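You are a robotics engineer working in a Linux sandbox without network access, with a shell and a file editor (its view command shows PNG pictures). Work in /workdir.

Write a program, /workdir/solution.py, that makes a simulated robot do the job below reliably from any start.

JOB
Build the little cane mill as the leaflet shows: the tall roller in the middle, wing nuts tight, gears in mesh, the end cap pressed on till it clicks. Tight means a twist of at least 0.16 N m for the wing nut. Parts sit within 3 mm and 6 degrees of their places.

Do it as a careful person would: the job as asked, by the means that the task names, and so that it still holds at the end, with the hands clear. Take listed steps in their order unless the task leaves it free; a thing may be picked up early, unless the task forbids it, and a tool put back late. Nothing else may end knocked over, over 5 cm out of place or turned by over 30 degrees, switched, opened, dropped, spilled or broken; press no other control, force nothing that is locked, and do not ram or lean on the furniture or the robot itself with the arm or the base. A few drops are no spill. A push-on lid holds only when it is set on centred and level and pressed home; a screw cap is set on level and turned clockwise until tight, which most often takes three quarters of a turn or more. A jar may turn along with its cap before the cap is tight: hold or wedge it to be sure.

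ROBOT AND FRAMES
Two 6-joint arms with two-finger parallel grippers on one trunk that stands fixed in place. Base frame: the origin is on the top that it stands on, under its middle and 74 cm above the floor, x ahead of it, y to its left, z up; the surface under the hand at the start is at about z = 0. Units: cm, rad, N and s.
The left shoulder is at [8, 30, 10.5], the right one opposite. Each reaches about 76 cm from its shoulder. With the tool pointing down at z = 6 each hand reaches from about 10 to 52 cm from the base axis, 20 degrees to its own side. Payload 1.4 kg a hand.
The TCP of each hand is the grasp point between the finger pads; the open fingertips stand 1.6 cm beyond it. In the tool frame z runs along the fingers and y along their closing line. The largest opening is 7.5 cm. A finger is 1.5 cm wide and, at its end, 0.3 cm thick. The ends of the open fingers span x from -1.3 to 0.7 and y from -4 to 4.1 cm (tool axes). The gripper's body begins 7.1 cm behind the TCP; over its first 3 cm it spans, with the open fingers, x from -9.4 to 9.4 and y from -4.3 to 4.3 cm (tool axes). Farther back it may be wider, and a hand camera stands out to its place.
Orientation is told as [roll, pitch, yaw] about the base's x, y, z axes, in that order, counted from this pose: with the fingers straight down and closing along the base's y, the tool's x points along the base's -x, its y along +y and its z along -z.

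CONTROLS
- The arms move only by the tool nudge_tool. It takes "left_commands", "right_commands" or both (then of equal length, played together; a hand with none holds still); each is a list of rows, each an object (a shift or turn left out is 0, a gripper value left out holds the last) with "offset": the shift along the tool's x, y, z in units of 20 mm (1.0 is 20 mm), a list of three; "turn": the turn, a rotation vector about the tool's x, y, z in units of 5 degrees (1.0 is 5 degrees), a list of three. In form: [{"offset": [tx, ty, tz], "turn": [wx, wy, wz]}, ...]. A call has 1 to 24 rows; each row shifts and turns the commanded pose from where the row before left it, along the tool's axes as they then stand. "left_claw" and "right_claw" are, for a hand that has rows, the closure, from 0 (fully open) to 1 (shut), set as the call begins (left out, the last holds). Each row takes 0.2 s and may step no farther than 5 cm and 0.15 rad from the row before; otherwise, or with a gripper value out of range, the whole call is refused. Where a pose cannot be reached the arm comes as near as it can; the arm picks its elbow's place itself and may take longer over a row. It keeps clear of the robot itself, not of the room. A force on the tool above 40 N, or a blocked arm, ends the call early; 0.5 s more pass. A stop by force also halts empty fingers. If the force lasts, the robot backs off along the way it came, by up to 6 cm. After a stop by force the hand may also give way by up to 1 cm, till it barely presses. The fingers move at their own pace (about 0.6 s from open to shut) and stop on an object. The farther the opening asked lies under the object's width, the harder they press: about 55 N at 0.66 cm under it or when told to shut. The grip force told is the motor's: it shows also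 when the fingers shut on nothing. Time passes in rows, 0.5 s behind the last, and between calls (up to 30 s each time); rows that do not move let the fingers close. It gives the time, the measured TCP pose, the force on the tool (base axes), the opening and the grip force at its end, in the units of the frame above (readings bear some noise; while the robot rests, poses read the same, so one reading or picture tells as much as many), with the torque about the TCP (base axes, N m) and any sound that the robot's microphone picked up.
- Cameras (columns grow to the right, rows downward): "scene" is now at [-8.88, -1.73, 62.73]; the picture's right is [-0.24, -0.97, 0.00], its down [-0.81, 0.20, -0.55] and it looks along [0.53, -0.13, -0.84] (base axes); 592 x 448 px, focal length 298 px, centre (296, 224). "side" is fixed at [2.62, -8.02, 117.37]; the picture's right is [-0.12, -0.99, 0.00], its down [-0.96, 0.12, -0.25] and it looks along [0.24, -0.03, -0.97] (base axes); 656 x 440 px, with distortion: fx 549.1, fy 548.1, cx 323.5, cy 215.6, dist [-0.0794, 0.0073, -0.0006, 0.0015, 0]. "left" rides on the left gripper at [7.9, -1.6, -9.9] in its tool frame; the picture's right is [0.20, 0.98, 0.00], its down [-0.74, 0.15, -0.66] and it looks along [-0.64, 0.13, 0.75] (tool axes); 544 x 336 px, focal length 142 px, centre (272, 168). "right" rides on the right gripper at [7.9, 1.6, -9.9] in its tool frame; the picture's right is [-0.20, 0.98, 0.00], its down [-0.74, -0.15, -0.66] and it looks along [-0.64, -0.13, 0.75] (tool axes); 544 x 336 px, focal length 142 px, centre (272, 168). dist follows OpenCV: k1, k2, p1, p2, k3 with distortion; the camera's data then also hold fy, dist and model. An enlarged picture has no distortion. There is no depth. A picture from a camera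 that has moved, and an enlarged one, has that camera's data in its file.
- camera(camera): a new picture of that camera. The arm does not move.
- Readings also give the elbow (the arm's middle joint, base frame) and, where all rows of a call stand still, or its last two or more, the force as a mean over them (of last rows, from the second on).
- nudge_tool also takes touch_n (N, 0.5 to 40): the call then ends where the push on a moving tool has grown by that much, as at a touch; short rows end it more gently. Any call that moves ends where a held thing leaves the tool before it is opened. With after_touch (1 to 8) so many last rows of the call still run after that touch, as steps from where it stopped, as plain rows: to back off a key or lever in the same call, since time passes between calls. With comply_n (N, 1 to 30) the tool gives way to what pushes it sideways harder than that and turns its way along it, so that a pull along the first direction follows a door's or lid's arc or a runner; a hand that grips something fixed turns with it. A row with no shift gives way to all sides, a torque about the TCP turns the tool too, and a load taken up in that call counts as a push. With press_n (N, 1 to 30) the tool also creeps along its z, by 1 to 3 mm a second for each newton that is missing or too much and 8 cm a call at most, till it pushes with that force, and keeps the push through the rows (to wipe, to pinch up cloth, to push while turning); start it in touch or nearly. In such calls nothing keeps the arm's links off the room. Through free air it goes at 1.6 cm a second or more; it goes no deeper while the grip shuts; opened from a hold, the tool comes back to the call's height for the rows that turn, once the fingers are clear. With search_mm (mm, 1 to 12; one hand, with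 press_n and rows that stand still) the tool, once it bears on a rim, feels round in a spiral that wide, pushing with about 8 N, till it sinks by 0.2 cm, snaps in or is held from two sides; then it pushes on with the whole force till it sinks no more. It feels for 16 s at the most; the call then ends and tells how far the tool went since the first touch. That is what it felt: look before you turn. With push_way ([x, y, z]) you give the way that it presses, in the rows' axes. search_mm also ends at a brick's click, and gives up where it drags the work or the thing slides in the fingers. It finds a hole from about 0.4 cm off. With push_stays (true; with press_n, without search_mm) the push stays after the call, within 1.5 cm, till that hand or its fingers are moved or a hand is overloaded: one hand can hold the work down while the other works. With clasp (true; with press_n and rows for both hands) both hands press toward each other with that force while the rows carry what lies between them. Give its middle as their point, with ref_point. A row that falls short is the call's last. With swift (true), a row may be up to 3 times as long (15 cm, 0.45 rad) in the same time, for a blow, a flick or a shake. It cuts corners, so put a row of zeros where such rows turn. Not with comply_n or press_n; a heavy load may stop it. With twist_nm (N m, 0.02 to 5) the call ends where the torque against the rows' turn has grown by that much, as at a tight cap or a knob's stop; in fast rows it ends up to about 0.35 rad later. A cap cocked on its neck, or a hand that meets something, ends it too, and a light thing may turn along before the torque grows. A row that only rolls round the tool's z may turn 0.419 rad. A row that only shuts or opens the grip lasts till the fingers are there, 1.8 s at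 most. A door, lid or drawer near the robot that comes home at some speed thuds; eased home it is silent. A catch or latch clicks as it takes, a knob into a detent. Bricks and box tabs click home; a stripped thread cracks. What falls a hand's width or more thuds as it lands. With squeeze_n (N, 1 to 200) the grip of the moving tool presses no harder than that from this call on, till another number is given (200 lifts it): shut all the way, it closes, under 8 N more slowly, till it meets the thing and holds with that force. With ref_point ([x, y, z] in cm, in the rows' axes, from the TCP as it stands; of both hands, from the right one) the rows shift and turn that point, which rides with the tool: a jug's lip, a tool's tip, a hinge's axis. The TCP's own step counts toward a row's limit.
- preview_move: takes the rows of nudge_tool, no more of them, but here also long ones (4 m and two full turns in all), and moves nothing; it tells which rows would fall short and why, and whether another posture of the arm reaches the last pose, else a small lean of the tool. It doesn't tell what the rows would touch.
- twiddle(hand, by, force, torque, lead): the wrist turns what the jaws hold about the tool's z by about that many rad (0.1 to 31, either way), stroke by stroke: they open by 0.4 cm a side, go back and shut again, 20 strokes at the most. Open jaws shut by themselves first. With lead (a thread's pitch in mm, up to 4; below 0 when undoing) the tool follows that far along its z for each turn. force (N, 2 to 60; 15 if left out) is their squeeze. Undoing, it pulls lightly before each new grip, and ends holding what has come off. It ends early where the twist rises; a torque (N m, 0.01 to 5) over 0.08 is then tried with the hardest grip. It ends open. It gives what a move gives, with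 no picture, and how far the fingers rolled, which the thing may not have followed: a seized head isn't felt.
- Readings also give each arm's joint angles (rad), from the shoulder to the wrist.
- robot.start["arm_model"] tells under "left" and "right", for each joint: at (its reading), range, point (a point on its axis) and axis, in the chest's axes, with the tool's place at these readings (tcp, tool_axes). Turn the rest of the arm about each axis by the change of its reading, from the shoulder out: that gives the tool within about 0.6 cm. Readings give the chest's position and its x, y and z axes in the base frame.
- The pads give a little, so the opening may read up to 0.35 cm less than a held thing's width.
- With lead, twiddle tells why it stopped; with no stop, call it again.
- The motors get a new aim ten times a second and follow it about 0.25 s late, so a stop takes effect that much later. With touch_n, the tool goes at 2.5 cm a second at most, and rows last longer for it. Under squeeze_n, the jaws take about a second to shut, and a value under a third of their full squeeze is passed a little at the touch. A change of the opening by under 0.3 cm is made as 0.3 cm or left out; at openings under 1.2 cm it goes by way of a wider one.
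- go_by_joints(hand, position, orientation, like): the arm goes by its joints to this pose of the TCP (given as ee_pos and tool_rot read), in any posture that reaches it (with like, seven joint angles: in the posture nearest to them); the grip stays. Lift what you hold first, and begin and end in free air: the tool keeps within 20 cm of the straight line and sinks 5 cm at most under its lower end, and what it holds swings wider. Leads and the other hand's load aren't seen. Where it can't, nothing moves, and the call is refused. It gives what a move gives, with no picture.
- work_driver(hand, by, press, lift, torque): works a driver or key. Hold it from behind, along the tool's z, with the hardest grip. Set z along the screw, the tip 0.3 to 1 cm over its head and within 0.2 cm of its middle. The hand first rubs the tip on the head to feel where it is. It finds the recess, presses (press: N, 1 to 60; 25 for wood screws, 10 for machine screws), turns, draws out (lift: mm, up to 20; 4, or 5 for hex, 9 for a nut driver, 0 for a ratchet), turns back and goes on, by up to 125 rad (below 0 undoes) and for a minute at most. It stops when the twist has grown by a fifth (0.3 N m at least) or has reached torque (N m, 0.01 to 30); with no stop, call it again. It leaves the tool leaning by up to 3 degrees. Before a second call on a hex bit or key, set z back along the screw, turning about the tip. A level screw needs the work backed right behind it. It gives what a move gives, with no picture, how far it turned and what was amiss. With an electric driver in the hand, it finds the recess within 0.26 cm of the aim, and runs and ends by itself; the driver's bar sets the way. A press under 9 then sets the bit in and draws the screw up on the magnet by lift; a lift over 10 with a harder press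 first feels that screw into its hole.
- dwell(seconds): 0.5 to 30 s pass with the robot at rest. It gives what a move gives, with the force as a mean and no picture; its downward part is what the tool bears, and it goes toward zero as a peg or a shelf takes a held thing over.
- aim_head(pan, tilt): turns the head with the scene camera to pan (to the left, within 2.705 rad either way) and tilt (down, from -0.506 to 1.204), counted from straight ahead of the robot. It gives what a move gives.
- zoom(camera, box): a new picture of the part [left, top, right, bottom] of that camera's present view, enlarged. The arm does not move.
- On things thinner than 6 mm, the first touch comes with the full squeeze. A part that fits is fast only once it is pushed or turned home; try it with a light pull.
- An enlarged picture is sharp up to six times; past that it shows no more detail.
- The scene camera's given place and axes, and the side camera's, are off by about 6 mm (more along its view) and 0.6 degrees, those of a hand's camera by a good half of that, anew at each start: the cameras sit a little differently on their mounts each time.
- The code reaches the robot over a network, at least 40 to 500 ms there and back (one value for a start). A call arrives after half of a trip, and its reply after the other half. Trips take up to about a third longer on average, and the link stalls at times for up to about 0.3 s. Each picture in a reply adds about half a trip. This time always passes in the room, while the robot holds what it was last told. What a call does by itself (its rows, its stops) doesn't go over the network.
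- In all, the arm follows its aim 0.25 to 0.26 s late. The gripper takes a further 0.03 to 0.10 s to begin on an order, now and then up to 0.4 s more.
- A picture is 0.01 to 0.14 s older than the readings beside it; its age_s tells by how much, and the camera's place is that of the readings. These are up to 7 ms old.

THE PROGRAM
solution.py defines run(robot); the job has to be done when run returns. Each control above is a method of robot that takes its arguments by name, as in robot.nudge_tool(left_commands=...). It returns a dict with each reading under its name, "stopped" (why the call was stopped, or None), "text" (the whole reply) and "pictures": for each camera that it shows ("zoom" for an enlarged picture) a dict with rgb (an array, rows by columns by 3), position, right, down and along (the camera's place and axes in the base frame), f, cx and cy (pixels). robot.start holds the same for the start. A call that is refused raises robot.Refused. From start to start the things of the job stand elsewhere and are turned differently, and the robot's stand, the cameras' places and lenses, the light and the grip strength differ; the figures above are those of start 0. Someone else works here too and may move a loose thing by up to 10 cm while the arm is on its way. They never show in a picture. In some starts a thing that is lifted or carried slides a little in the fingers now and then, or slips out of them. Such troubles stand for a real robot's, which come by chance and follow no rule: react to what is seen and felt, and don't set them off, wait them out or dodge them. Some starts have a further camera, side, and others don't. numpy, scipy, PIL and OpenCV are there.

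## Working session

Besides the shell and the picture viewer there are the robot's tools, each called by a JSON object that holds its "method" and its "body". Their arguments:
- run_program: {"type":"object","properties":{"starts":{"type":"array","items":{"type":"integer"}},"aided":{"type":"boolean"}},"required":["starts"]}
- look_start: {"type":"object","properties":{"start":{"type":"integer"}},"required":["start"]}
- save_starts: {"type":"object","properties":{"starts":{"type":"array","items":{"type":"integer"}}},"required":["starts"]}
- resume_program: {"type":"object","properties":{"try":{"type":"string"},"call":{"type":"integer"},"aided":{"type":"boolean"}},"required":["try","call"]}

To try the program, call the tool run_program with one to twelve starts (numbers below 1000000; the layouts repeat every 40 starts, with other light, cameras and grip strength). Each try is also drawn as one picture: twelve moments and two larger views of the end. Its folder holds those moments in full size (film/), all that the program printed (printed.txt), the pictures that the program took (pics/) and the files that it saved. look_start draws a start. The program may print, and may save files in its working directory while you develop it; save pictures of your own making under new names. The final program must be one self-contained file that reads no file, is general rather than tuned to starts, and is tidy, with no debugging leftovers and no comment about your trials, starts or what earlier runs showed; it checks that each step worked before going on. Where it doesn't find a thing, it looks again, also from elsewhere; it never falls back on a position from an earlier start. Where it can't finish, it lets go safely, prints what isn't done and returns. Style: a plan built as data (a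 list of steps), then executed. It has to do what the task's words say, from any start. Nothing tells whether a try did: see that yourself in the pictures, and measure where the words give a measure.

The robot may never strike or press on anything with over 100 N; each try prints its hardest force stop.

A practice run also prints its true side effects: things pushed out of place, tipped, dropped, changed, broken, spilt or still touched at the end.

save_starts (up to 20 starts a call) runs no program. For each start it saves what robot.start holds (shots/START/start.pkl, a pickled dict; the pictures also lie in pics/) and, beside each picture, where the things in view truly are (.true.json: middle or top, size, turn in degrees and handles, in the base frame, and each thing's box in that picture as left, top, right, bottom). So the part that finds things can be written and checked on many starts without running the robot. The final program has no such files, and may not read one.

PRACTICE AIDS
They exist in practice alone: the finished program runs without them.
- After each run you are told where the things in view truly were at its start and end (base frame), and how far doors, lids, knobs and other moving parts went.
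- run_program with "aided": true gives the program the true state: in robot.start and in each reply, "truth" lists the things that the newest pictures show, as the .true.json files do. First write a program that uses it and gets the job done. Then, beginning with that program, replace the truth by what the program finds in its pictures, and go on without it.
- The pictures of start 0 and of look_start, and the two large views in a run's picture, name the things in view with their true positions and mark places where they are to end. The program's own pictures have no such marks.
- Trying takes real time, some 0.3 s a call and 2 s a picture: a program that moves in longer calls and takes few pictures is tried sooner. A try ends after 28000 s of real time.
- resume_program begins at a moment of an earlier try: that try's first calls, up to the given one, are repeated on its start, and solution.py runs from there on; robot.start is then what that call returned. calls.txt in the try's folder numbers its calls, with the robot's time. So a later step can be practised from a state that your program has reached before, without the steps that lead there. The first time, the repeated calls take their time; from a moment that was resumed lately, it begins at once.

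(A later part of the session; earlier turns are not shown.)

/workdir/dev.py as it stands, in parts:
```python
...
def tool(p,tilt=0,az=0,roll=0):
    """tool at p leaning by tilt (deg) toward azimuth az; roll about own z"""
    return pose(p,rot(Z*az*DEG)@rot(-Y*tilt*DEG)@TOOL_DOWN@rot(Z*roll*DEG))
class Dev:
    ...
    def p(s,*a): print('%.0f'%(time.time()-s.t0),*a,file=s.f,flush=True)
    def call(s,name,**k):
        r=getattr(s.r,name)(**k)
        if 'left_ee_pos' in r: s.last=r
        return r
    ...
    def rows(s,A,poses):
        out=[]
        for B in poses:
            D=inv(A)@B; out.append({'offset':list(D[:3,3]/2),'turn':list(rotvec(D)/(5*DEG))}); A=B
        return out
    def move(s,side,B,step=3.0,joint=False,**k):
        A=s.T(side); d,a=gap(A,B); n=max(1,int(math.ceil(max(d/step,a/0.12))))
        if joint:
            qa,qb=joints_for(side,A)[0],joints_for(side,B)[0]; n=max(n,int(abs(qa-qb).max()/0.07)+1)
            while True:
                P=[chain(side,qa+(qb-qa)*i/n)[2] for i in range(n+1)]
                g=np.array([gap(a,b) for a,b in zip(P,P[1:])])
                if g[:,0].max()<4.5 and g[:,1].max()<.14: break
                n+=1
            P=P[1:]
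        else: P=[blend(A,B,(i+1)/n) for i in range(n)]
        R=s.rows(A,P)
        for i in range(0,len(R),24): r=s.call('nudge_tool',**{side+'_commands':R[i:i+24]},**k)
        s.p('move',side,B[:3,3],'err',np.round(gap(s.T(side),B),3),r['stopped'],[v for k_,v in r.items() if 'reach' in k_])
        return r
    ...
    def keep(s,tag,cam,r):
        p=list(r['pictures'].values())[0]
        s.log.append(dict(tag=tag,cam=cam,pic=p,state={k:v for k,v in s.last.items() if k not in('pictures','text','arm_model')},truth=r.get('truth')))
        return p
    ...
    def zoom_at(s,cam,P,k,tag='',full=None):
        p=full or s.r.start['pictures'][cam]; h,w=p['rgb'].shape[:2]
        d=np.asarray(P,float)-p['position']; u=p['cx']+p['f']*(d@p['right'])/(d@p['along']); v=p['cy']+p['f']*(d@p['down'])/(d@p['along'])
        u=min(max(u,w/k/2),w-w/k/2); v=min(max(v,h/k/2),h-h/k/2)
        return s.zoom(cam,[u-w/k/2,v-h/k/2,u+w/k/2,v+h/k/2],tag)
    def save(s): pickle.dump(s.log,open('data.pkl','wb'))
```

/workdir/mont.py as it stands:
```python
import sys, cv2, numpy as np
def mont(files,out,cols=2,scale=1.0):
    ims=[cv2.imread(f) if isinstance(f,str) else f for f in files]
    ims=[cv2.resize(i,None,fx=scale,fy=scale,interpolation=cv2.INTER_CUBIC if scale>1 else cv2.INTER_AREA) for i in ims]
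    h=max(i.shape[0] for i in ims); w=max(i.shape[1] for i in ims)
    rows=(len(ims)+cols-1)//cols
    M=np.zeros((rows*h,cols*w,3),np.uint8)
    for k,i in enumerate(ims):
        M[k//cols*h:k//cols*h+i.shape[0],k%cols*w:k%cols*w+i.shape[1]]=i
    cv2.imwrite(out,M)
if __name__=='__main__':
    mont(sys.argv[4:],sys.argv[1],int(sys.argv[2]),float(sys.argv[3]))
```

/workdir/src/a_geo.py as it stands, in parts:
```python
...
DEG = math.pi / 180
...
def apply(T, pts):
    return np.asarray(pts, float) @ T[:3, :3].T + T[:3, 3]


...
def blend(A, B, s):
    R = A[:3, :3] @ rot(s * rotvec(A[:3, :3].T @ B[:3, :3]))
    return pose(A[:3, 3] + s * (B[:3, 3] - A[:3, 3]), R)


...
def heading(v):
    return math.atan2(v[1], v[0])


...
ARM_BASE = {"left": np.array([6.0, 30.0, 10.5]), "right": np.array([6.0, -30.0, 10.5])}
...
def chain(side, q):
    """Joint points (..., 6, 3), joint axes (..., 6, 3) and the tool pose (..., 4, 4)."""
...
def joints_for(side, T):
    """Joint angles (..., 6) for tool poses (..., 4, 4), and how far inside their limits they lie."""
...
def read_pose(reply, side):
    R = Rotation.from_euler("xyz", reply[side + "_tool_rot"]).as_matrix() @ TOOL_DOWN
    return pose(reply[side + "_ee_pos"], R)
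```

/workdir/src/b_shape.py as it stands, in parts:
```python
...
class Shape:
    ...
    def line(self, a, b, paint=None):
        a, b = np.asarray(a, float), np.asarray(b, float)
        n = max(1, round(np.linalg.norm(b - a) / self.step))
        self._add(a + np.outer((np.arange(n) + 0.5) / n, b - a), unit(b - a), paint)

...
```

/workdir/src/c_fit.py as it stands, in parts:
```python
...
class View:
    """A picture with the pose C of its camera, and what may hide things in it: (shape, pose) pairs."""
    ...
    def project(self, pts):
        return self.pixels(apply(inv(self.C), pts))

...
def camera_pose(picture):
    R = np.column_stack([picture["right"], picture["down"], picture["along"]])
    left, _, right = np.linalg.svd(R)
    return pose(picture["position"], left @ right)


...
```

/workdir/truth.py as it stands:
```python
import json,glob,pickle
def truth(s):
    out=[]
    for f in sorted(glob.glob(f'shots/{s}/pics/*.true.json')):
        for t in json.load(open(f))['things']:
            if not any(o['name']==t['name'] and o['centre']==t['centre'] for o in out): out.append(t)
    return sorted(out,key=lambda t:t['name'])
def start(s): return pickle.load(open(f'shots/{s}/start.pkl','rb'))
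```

View /workdir/tmp/a.png

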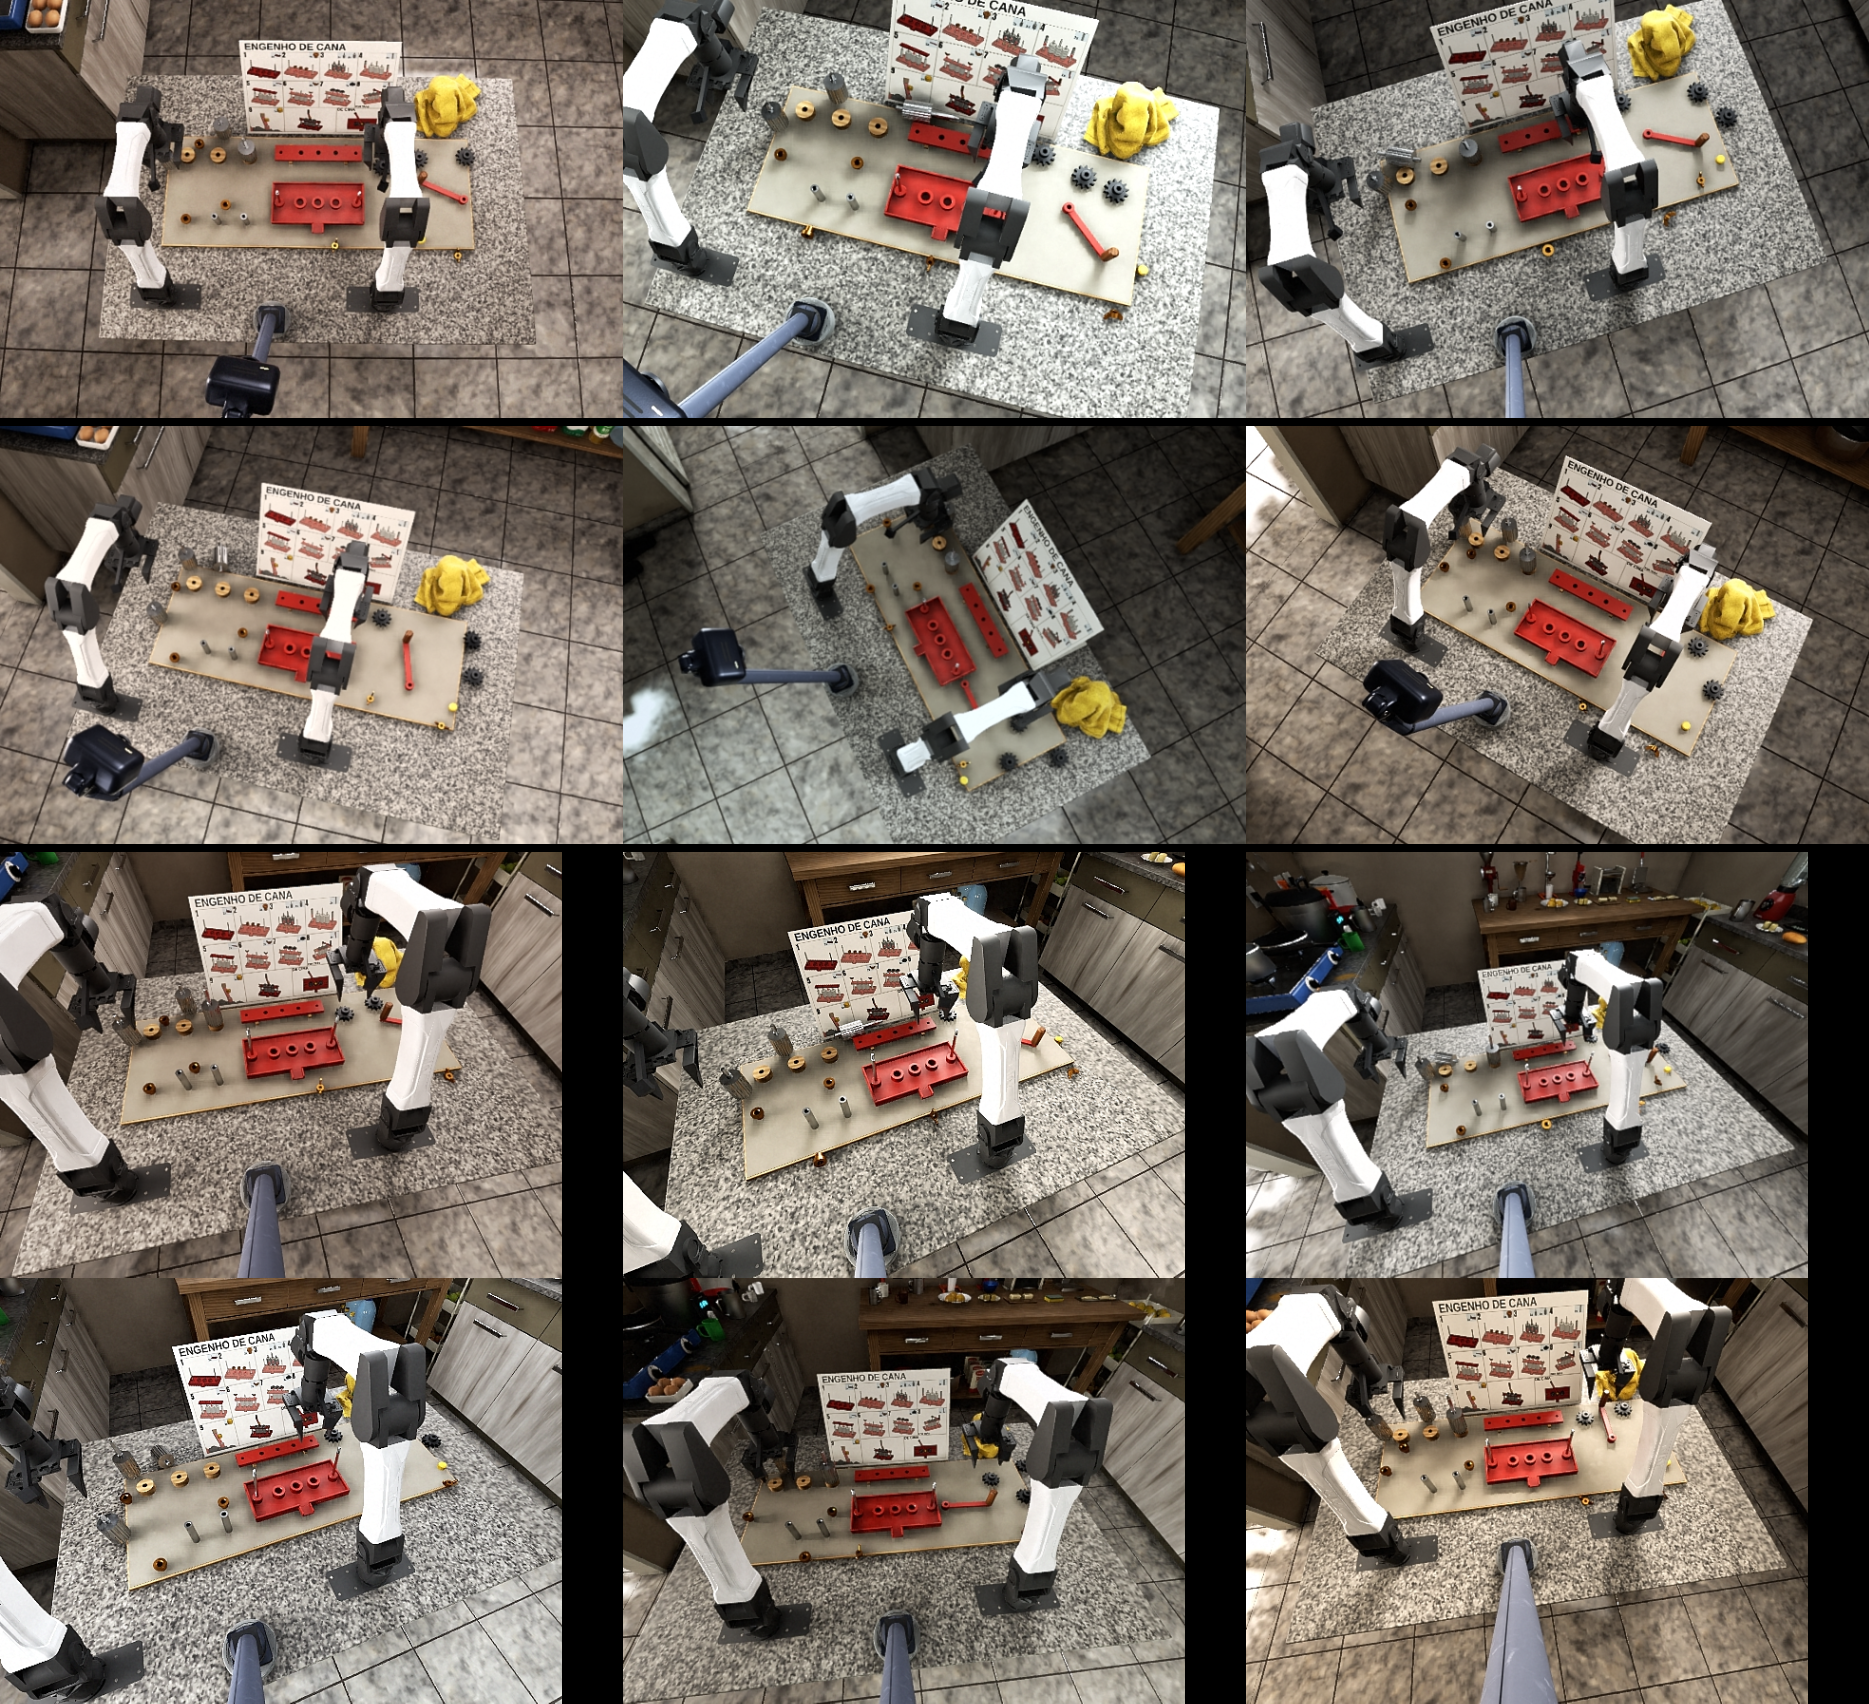

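{"method": "save_starts", "body": {"starts": [1000,1001,1002,1003,1004,1005,1006,1007,1008,1009]}}

```text
shots/1000: start.pkl, pics/000_scene.true.json, pics/000_right.true.json, pics/000_left.true.json, pics/000_side.true.json
shots/1001: start.pkl, pics/000_scene.true.json, pics/000_right.true.json, pics/000_left.true.json, pics/000_side.true.json
shots/1002: start.pkl, pics/000_scene.true.json, pics/000_right.true.json, pics/000_left.true.json, pics/000_side.true.json
shots/1003: start.pkl, pics/000_scene.true.json, pics/000_right.true.json, pics/000_left.true.json, pics/000_side.true.json
shots/1004: start.pkl, pics/000_scene.true.json, pics/000_right.true.json, pics/000_left.true.json, pics/000_side.true.json
shots/1005: start.pkl, pics/000_scene.true.json, pics/000_right.true.json, pics/000_left.true.json, pics/000_side.true.json
shots/1006: start.pkl, pics/000_scene.true.json, pics/000_right.true.json, pics/000_left.true.json, pics/000_side.true.json
shots/1007: start.pkl, pics/000_scene.true.json, pics/000_right.true.json, pics/000_left.true.json, pics/000_side.true.json
shots/1008: start.pkl, pics/000_scene.true.json, pics/000_right.true.json, pics/000_left.true.json, pics/000_side.true.json
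shots/1009: start.pkl, pics/000_scene.true.json, pics/000_right.true.json, pics/000_left.true.json, pics/000_side.true.json
```

```bash
cd /workdir; cat > tmp/v2.py <<'E'
exec(open('lib.py').read())
ab={'bronze bush':'b','side roller':'s','king roller':'K','iron gear':'g','mill crank':'C','wing nut':'w','end cap':'e'}
for s in (0,1000,1,1001,1002,1004):
    T=truth(s); br=[t for t in T if t['name']=='bridge plate'][0]['centre']
    print(s,'(%g,%g)'%(br[0]-15,br[1]),' '.join('%s%.0f,%.0f%s'%(ab[t['name']],t['centre'][0],t['centre'][1],('/%.0f'%t['tilt'] if t['tilt']>3 else ('' if 'roller' not in t['name'] else '^%.1f'%t['centre'][2]))) for t in T if t['name'] in ab))
print(open('shots/4/pics/000_side.true.json').read()[:900])
E
python tmp/v2.py
cat > solution.py <<'E'
exec(open('/workdir/dev.py').read())
def run(robot):
    d=Dev(robot); tr=robot.start['truth']
    for side,sg in (('left',1),('right',-1)):
        A=d.T(side); d.move(side,tool(A[:3,3]+[0,0,9],25,0))
        d.move(side,tool([28,sg*25,25],35,-sg*20),joint=True)
    d.move('left',tool([33,12,27],80,-90+15),joint=True)
    for roll,claw in ((0,0),(90,0),(-90,0),(0,1),(90,1),(45,.5)):
        T=tool([33,-7,27],70,60,roll); d.p(joints_for('right',T))
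        d.move('right',T,joint=True); d.claw('right',claw)
        f=d.cam('left','other'); d.zoom_at('left',apply(T,[-1,0,-4]),2.5,'grip',f)
        for cam in ('scene','side'): d.zoom_at(cam,apply(T,[-2,0,-7]),2.5 if cam=='scene' else 4,'grip')
        f=d.cam('right','own'); d.zoom_at('right',apply(T,[0,0,-1]),2.5,'ownz',f)
    d.save()
E
```

```text
0 (32.5,-22) b39,17 b40,7 b19,-21 e18,-55 g36,-63 g44,-49 g49,-65 K46,-2^8.9 C36,-45 s45,31/90 s58,2/90 w19,-38/27 w23,-58
1000 (32.5,-22) b39,17 b40,7 b19,-21 e18,-55 g36,-63 g44,-49 g49,-65 K46,-2^8.9 C36,-45 s45,31/90 s58,2/90 w19,-38/27 w23,-58
1 (32.5,-12) b58,32/71 b23,18 b23,12 e23,-41 g48,-31 g47,-44 g48,-54 K46,8^8.9 C33,-49 s44,30^7.1 s57,22/101 w20,-18 w18,-40
1001 (32.5,-12) b58,32/71 b23,18 b23,12 e23,-41 g48,-31 g47,-44 g48,-54 K46,8^8.9 C33,-49 s44,30^7.1 s57,22/101 w20,-18 w18,-40
1002 (32.5,-7) b54,23/73 b36,12 b23,10 e25,-45 g42,-54 g47,-33 g46,-45 K46,13^8.9 C38,-29 s60,30/90 s46,22^7.2 w21,-3
1004 (32.5,-2) b50,47/180 b21,18 b19,-8/71 e30,-49 g42,-20 g47,-49 g38,-48/14 K64,23/90 C41,-33 s32,51/90 s46,27^7.2 w17,4 w28,-34
{"time_s": 0.0, "things": [{"name": "bronze bush", "centre": [50.1, 46.8, 1.2], "size": [2.8, 2.8, 2.3], "yaw": 46.0, "tilt": 180, "foot_top_z": [0.0, 2.3], "box": [504, 260, 517, 271]}, {"name": "side roller", "centre": [32.5, 51.4, 2.3], "size": [4.7, 4.7, 11.8], "yaw": -179.0, "tilt": 90, "foot_top_z": [-1.0, 5.6], "box": [495, 185, 524, 209]}, {"name": "iron gear", "centre": [41.8, -19.6, 2.4], "size": [5.7, 5.7, 2.4], "yaw": 87.0, "tilt": 0, "foot_top_z": [1.2, 3.6], "box": [229, 284, 253, 308]}, {"name": "bronze bush", "centre": [21.0, 17.7, 2.4], "size": [2.8, 2.8, 2.3], "yaw": -139.0, "tilt": 0, "foot_top_z": [1.2, 3.5], "box": [362, 179, 373, 190]}, {"name": "king roller", "centre":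 [63.5, 23.4, 2.3], "size": [4.7, 4.7, 15.1], "yaw": 91.0, "tilt": 90, "foot_top_z": [-0.3, 4.9], "box": [424, 310, 454, 374]}, {"name": "iron gear", "centre": [47.2, -49.3, 1.2], "size": [5.7, 5.7, 2
```

{"method": "run_program", "body": {"starts": [9], "aided": true}}

```text
start 9: the program ran to its end; ended at 64 s after 54 calls; force stops 0; side effects: none; picture: runs/010_start9/film.png
truly, at the start (base frame, cm): bronze bush middle [34.8, 29.7, 2.4], turned -54.0 degrees; side roller middle [48.4, 31.6, 7.1], turned 162.0 degrees; iron gear middle [49.6, -32.6, 2.4], turned 169.0 degrees; bronze bush middle [22.3, 9.4, 2.4], turned 118.0 degrees; king roller middle [46.5, 8.0, 8.9], turned -90.0 degrees; iron gear middle [46.5, -41.0, 2.4], turned -90.0 degrees; bronze bush middle [24.5, 23.3, 2.4], turned -9.0 degrees; side roller middle [52.3, 18.6, 7.1], turned -52.0 degrees; iron gear middle [42.2, -55.0, 2.4], turned 140.0 degrees; spacer tube middle [27.0, 16.0, 5.0], turned -90.0 degrees; spacer tube middle [27.0, 8.0, 5.0], turned -90.0 degrees; bridge plate middle [47.5, -12.0, 2.5], turned -90.0 degrees; mill crank middle [33.3, -38.1, 4.7], turned 131.0 degrees; wing nut middle [18.1, -24.4, 1.1], turned 159.0 degrees; wing nut middle [21.7, -43.0, 2.3], turned 86.0 degrees; end cap middle [17.2, -44.4, 0.8], turned 114.0 degrees
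truly, at the end (base frame, cm): bronze bush middle [34.8, 29.7, 2.4], turned -54.0 degrees; side roller middle [48.4, 31.6, 7.1], turned 162.0 degrees; iron gear middle [49.6, -32.6, 2.4], turned 169.0 degrees; bronze bush middle [22.3, 9.4, 2.4], turned 118.0 degrees; king roller middle [46.5, 8.0, 8.9], turned -90.0 degrees; iron gear middle [46.5, -41.0, 2.4], turned -90.0 degrees; bronze bush middle [24.5, 23.3, 2.4], turned -9.0 degrees; side roller middle [52.3, 18.6, 7.1], turned -52.0 degrees; iron gear middle [42.2, -55.0, 2.4], turned 140.0 degrees; spacer tube middle [27.0, 16.0, 5.0], turned -90.0 degrees; spacer tube middle [27.0, 8.0, 5.0], turned -90.0 degrees; bridge plate middle [47.5, -12.0, 2.5], turned -90.0 degrees; mill crank middle [33.3, -38.1, 4.7], turned 131.0 degrees; wing nut middle [18.1, -24.4, 1.1], turned 159.0 degrees; wing nut middle [21.7, -43.0, 2.3], turned 86.0 degrees; end cap middle [17.2, -44.4, 0.8], turned 114.0 degrees
```

```bash
cd /workdir; cat runs/010_start9/log.txt | cut -c1-150; cat > tmp/v1.py <<'E'
exec(open('lib.py').read())
L=pickle.load(open('runs/010_start9/data.pkl','rb'))
mont([e['pic']['rgb'][...,::-1] for e in L if e['tag'] in('grip','ownz')],'tmp/a.png',4,0.75)
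E
python tmp/v1.py
```

```text
1 move left [39.87 29.76 22.22] err [0.092 0.006] None []
3 move left [28. 25. 25.] err [0.253 0.003] None []
4 move right [ 39.69 -29.76  22.16] err [0.106 0.005] None []
6 move right [ 28. -25.  25.] err [0.26  0.009] None []
8 move left [33. 12. 27.] err [0.359 0.005] None []
8 (array([ 0.495, -0.423,  2.028,  0.37 , -0.515, -0.208]), np.float64(1.019774943633395))
11 move right [33. -7. 27.] err [0.16  0.009] None []
16 (array([ 0.306, -0.377,  2.152,  0.255, -0.687,  1.267]), np.float64(0.7915577282045378))
19 move right [33. -7. 27.] err [0.104 0.007] None []
24 (array([ 0.649, -0.588,  2.282,  0.252, -0.373, -1.714]), np.float64(0.34533801607935577))
31 move right [33. -7. 27.] err [0.179 0.006] None []
35 (array([ 0.495, -0.423,  2.028,  0.37 , -0.515, -0.208]), np.float64(1.019774943633395))
39 move right [33. -7. 27.] err [0.158 0.005] None []
44 (array([ 0.306, -0.377,  2.152,  0.255, -0.687,  1.267]), np.float64(0.7915577282045378))
48 move right [33. -7. 27.] err [0.073 0.006] None []
52 (array([ 0.375, -0.371,  2.038,  0.34 , -0.625,  0.52 ]), np.float64(0.9102858088820573))
54 move right [33. -7. 27.] err [0.093 0.011] None []
```

View /workdir/tmp/a.png

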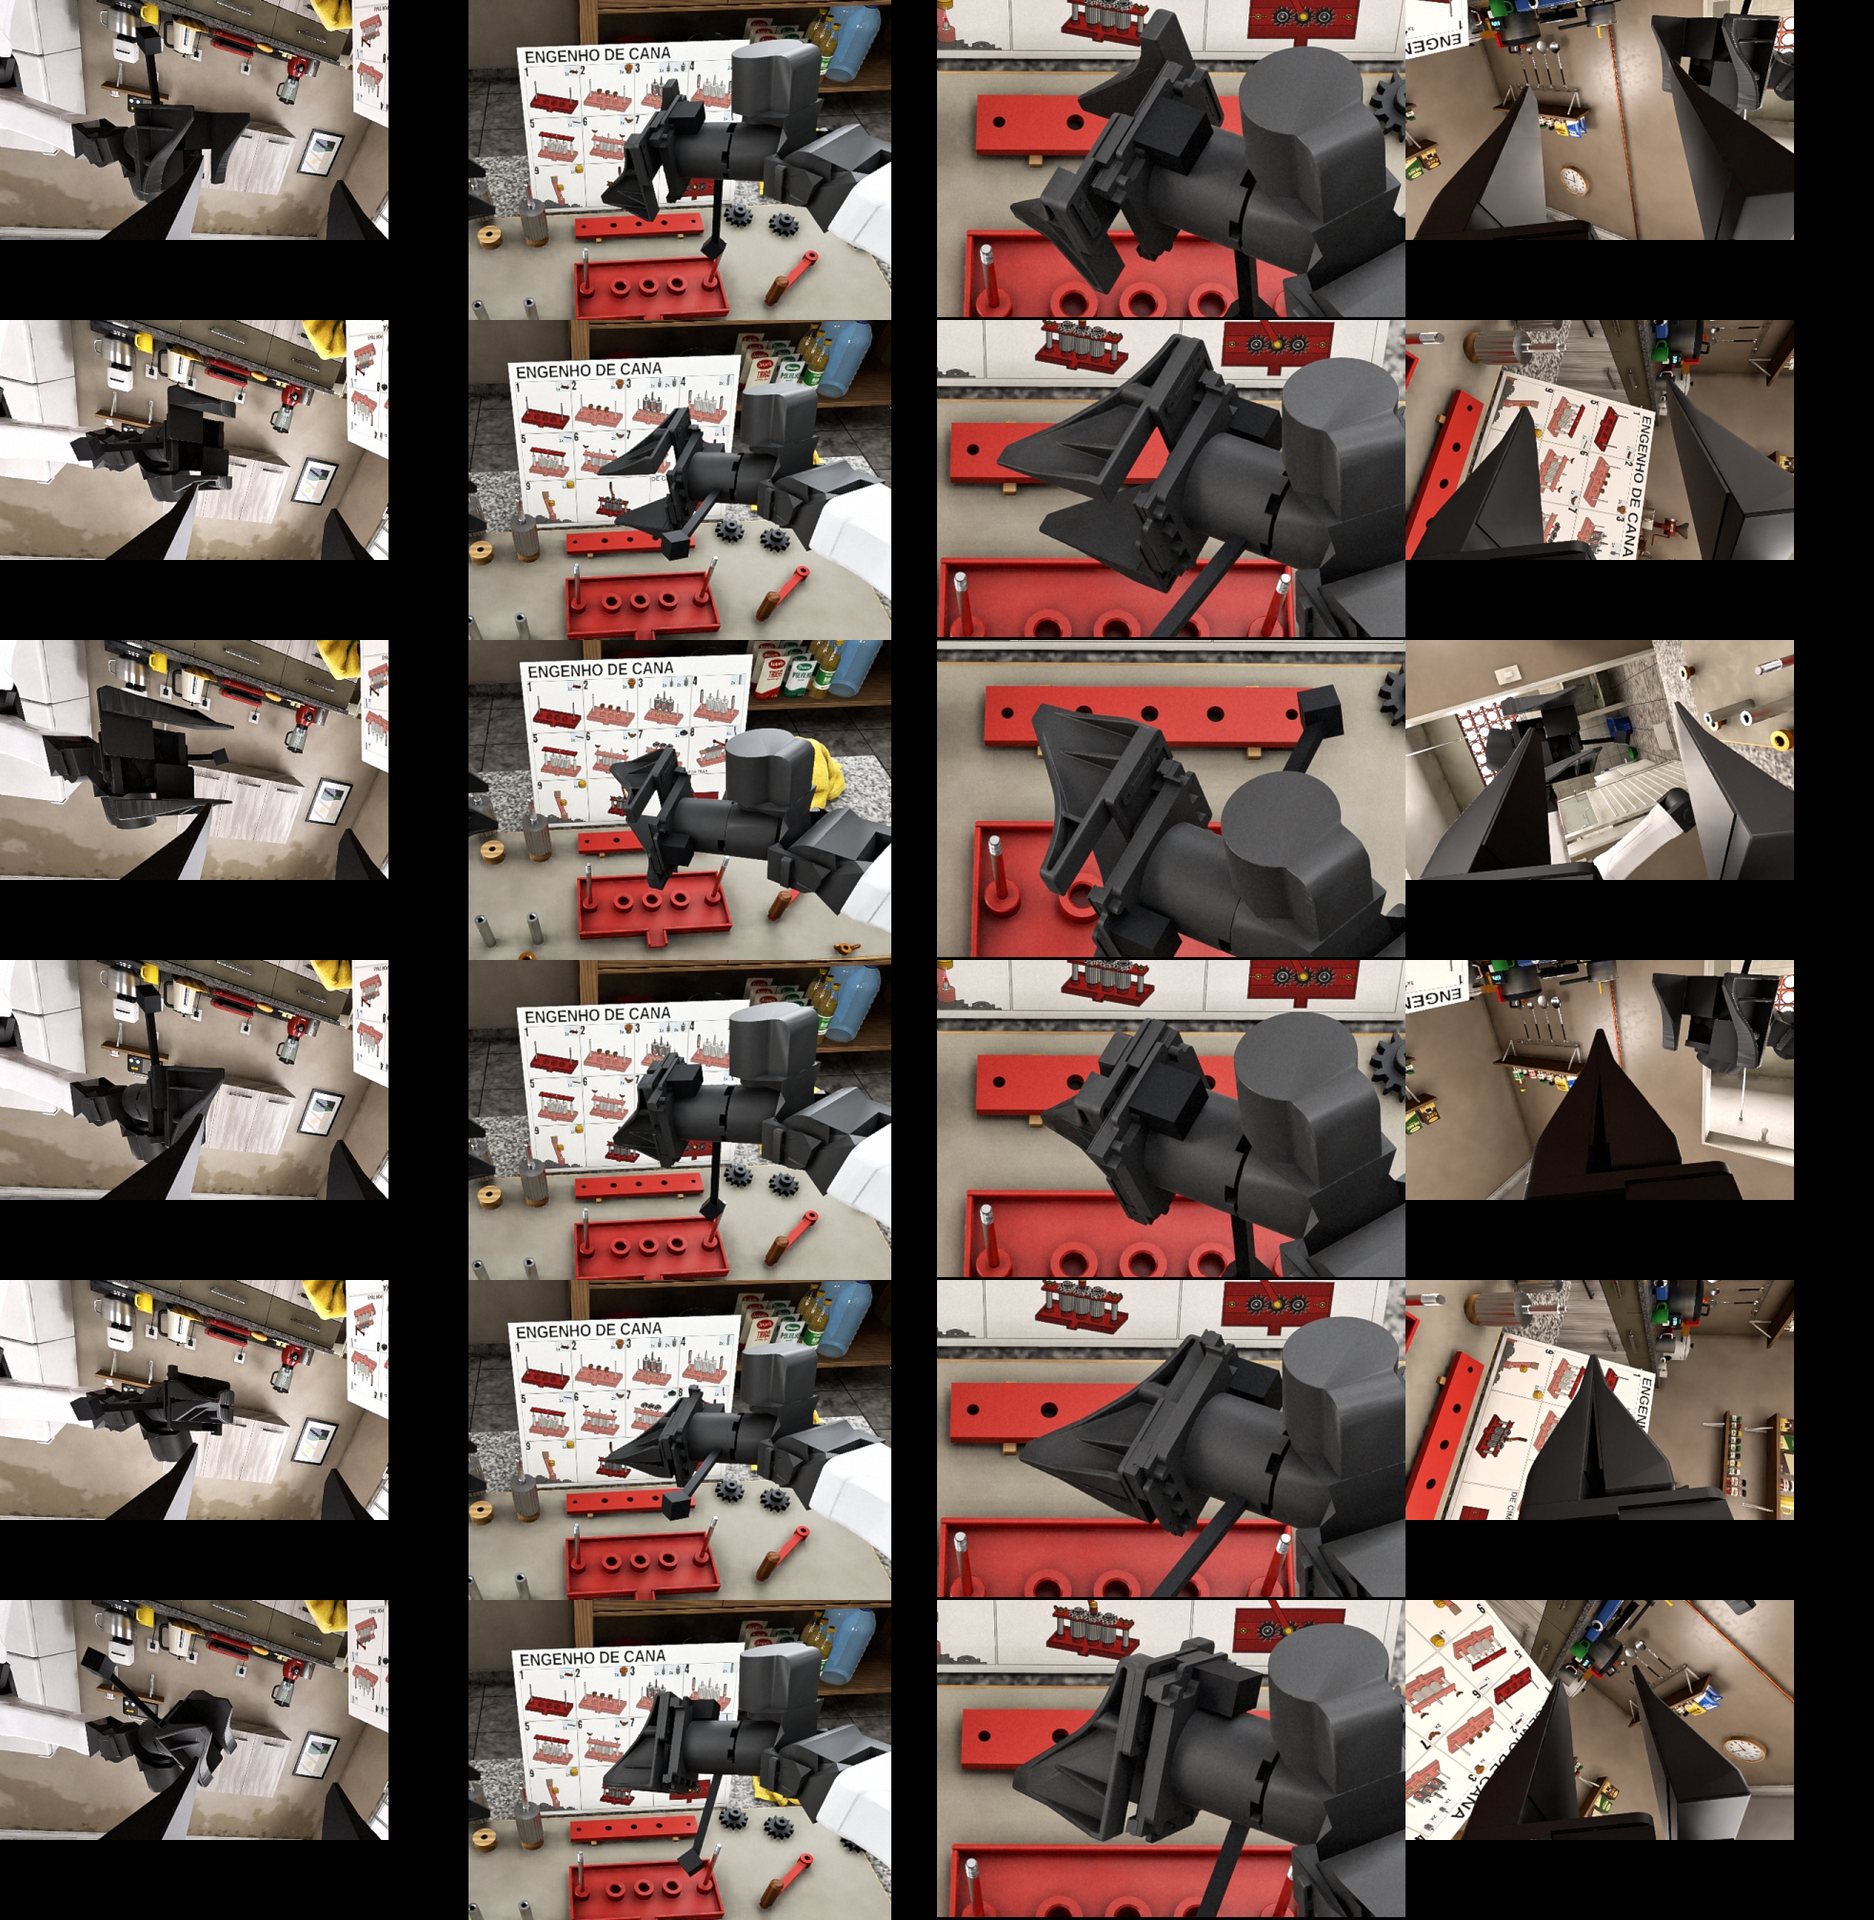

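```bash
cd /workdir; cat > tmp/g1.py <<'E'
exec(open('lib.py').read())
L=pickle.load(open('runs/010_start9/data.pkl','rb'))
def rect(e,plane,val,k=24):
    v=View(e['pic'],camera_pose(e['pic'])); T=read_pose(e['state'],'right')
    a,b=np.meshgrid(np.arange(-12,10,1/k),np.arange(-18,4,1/k))
    P=np.stack([a,0*a+val,b],-1) if plane=='y' else np.stack([0*a+val,a+1,b],-1)
    uv=v.project(apply(T,P.reshape(-1,3))).reshape(*a.shape,2).astype(np.float32)
    im=cv2.remap(v.rgb[...,::-1].copy(),uv,None,cv2.INTER_LINEAR); im=(255*(im/255)**.55).astype(np.uint8)
    o=12 if plane=='y' else 11
    for i in range(-10,10,2):
        cv2.line(im,((i+o)*k,0),((i+o)*k,22*k),(0,255,0) if i==0 else (0,130,130),1); cv2.putText(im,str(i),((i+o)*k+2,12),0,.4,(0,255,255))
    for j in range(-18,4,2):
        cv2.line(im,(0,(j+18)*k),(22*k,(j+18)*k),(0,255,0) if j==0 else (0,130,130),1); cv2.putText(im,str(j),(2,(j+18)*k-2),0,.4,(0,255,255))
    cv2.putText(im,'%s %s=%g eye %s'%(e['cam'],plane,val,np.round(apply(inv(T),v.C[:3,3]))),(30,30),0,.5,(255,255,255))
    return im
G=[e for e in L if e['tag'] in('grip','ownz')]
mont([rect(G[3],'y',3.75),rect(G[3],'y',-3.75),rect(G[6],'y',3.75),rect(G[6],'y',-3.75),rect(G[18],'y',0),rect(G[10],'y',-3.75),rect(G[12],'y',0),rect(G[17],'y',0),rect(G[2],'x',-4.4),rect(G[14],'x',-4.4),rect(G[9],'x',-4.4),rect(G[15],'x',.5)],'tmp/a.png',4,.92)
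E
python tmp/g1.py
```

```text
(no output)
```

View /workdir/tmp/a.png

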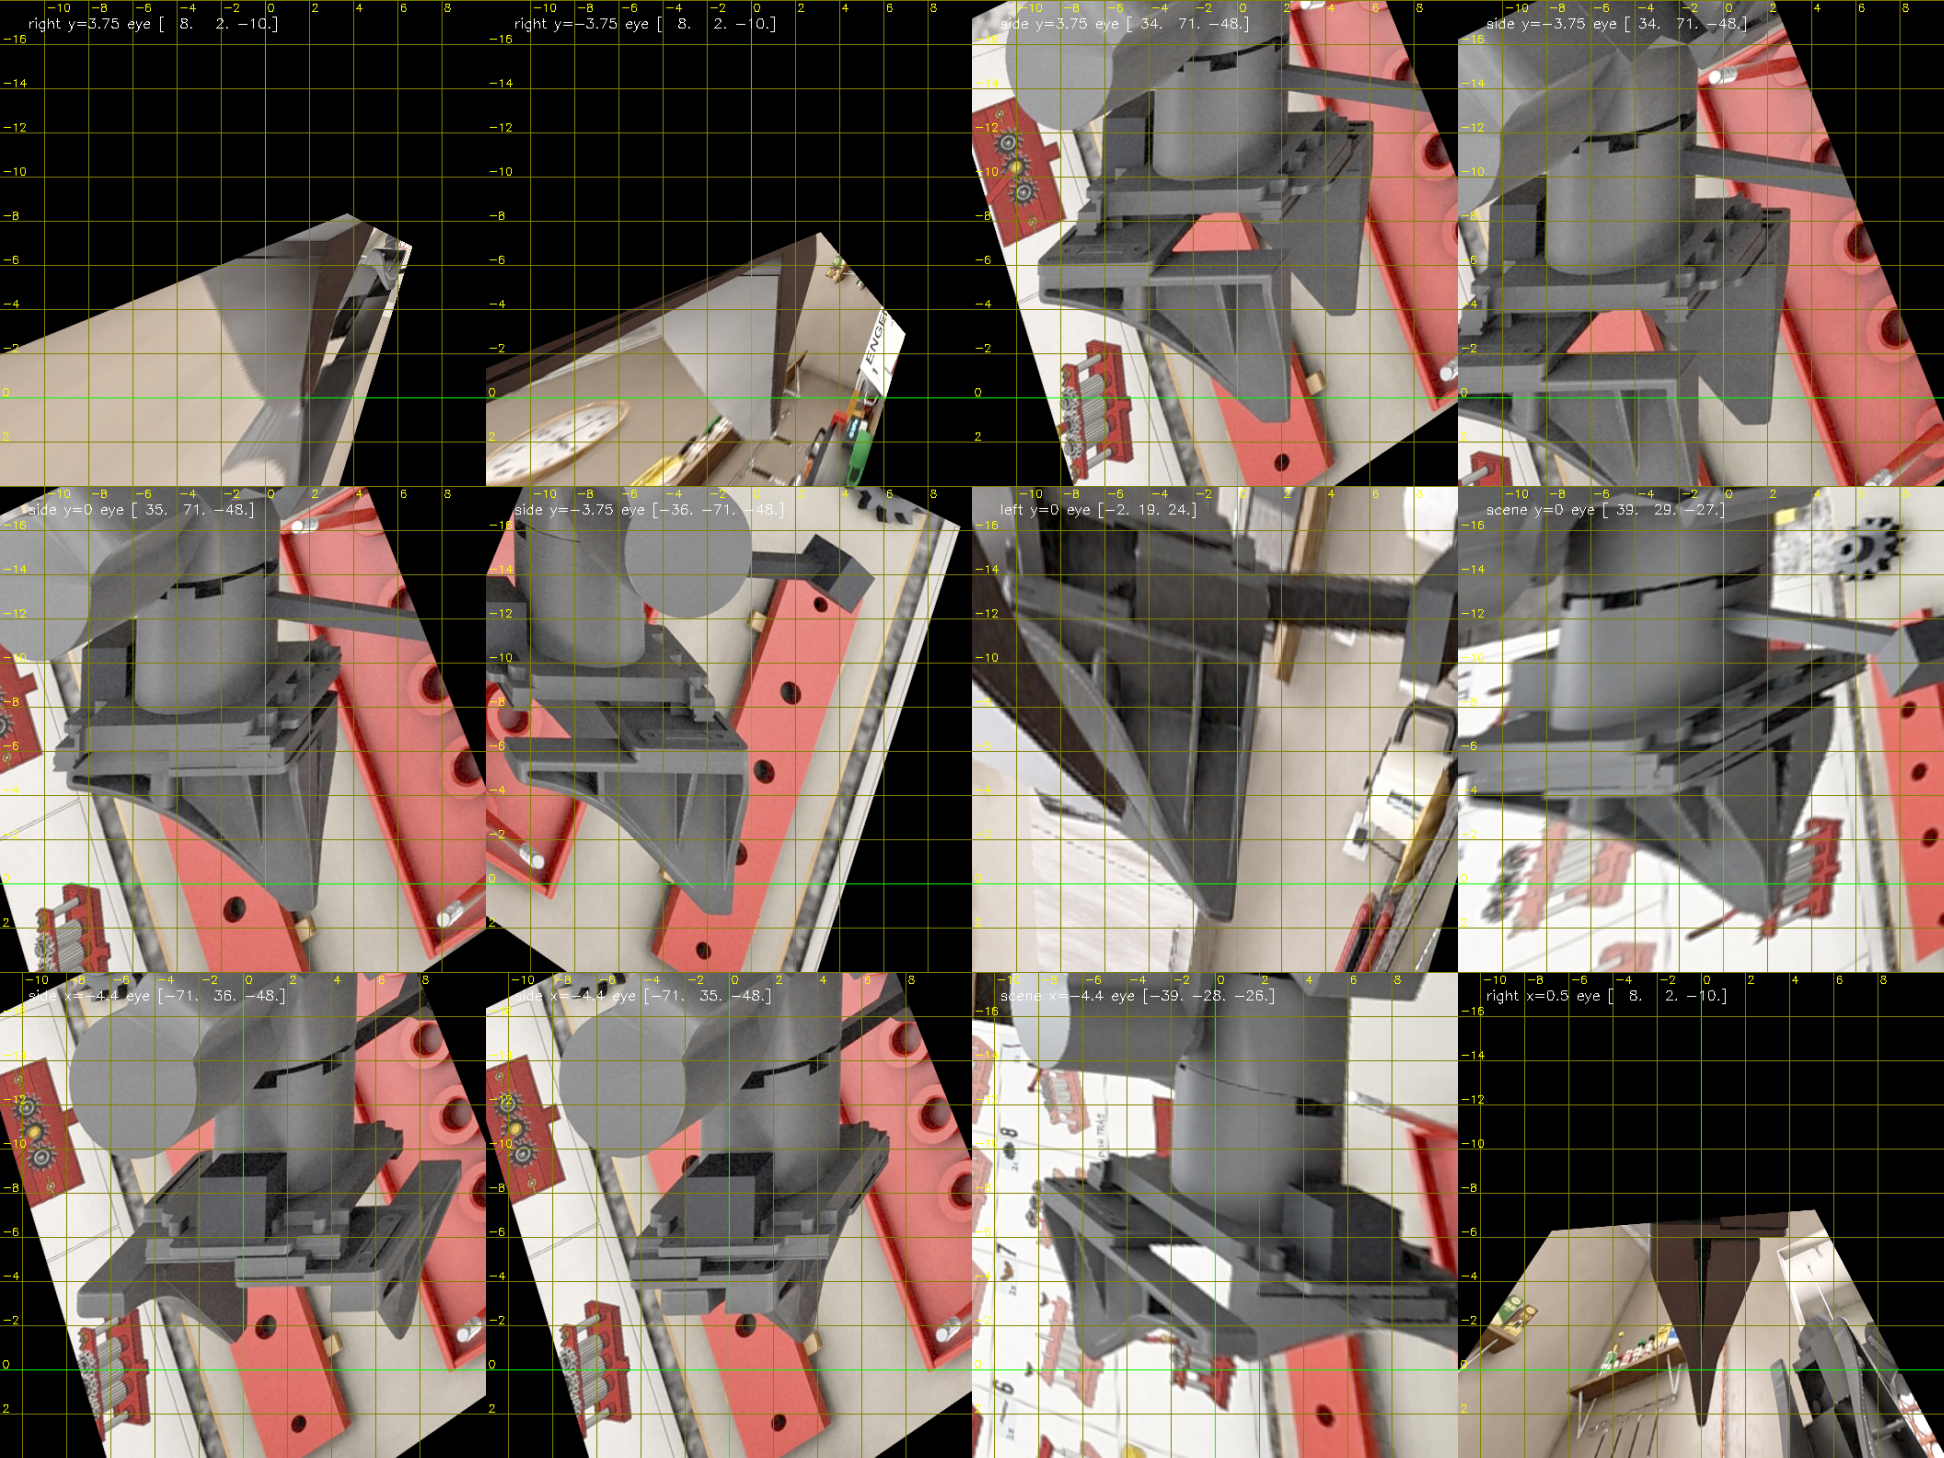

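```bash
cd /workdir; df -h . | tail -1
cat > solution.py <<'E'
exec(open('/workdir/dev.py').read())
def both(d,path):
    R={}
    for side in path:
        qa=joints_for(side,d.T(side))[0]; qb=np.array(path[side]); n=24
        P=[chain(side,qa+(qb-qa)*i/n)[2] for i in range(n+1)]; R[side+'_commands']=d.rows(P[0],P[1:])
    d.call('nudge_tool',**R)
def run(robot):
    d=Dev(robot); tr=robot.start['truth']
    b=[t for t in tr if t['name']=='bridge plate'][0]['centre']; yb=b[1]; xb=b[0]-15
    R={}
    for side in ('left','right'):
        A=d.T(side); B=tool(A[:3,3]+[0,0,10],25,heading(A[:3,3]-ARM_BASE[side])/DEG); R[side+'_commands']=d.rows(A,[blend(A,B,(i+1)/5) for i in range(5)])
    d.call('nudge_tool',**R)
    both(d,{'left':[1.9,-.1,1.75,.95,0,0],'right':[-1.9,-.1,1.75,.95,0,0]})
    for cam in ('scene','side'):
        d.cam(cam,'full')
        p=robot.start['pictures'][cam]; dist=np.linalg.norm(np.array(p['position'])-[xb,yb,0]); k=9.5*dist/p['f']
        for P in ([xb+4,yb,3],[xb+6,yb+36,3],[xb-1,yb-34,3]): d.zoom_at(cam,P,k,'wide')
    seen=list(tr)
    for e in d.log:
        for t in e['truth'] or []:
            if not any(o['name']==t['name'] and np.linalg.norm(np.subtract(o['centre'],t['centre']))<1 for o in seen): seen.append(t)
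    for t in seen:
        if t['name'] not in('bridge plate',):
            for cam in ('scene','side'): d.zoom_at(cam,t['centre'],6,'far:'+t['name'])
    d.log.append(dict(tag='truth',truth=seen))
    for e in d.log[:-1]: e['truth']=None; e['pic']=dict(e['pic'],rgb=cv2.imencode('.png',e['pic']['rgb'])[1])
    d.p('done'); d.save()
E
```

```text
/dev/vda        252G  2.2G   80G   3% /
```

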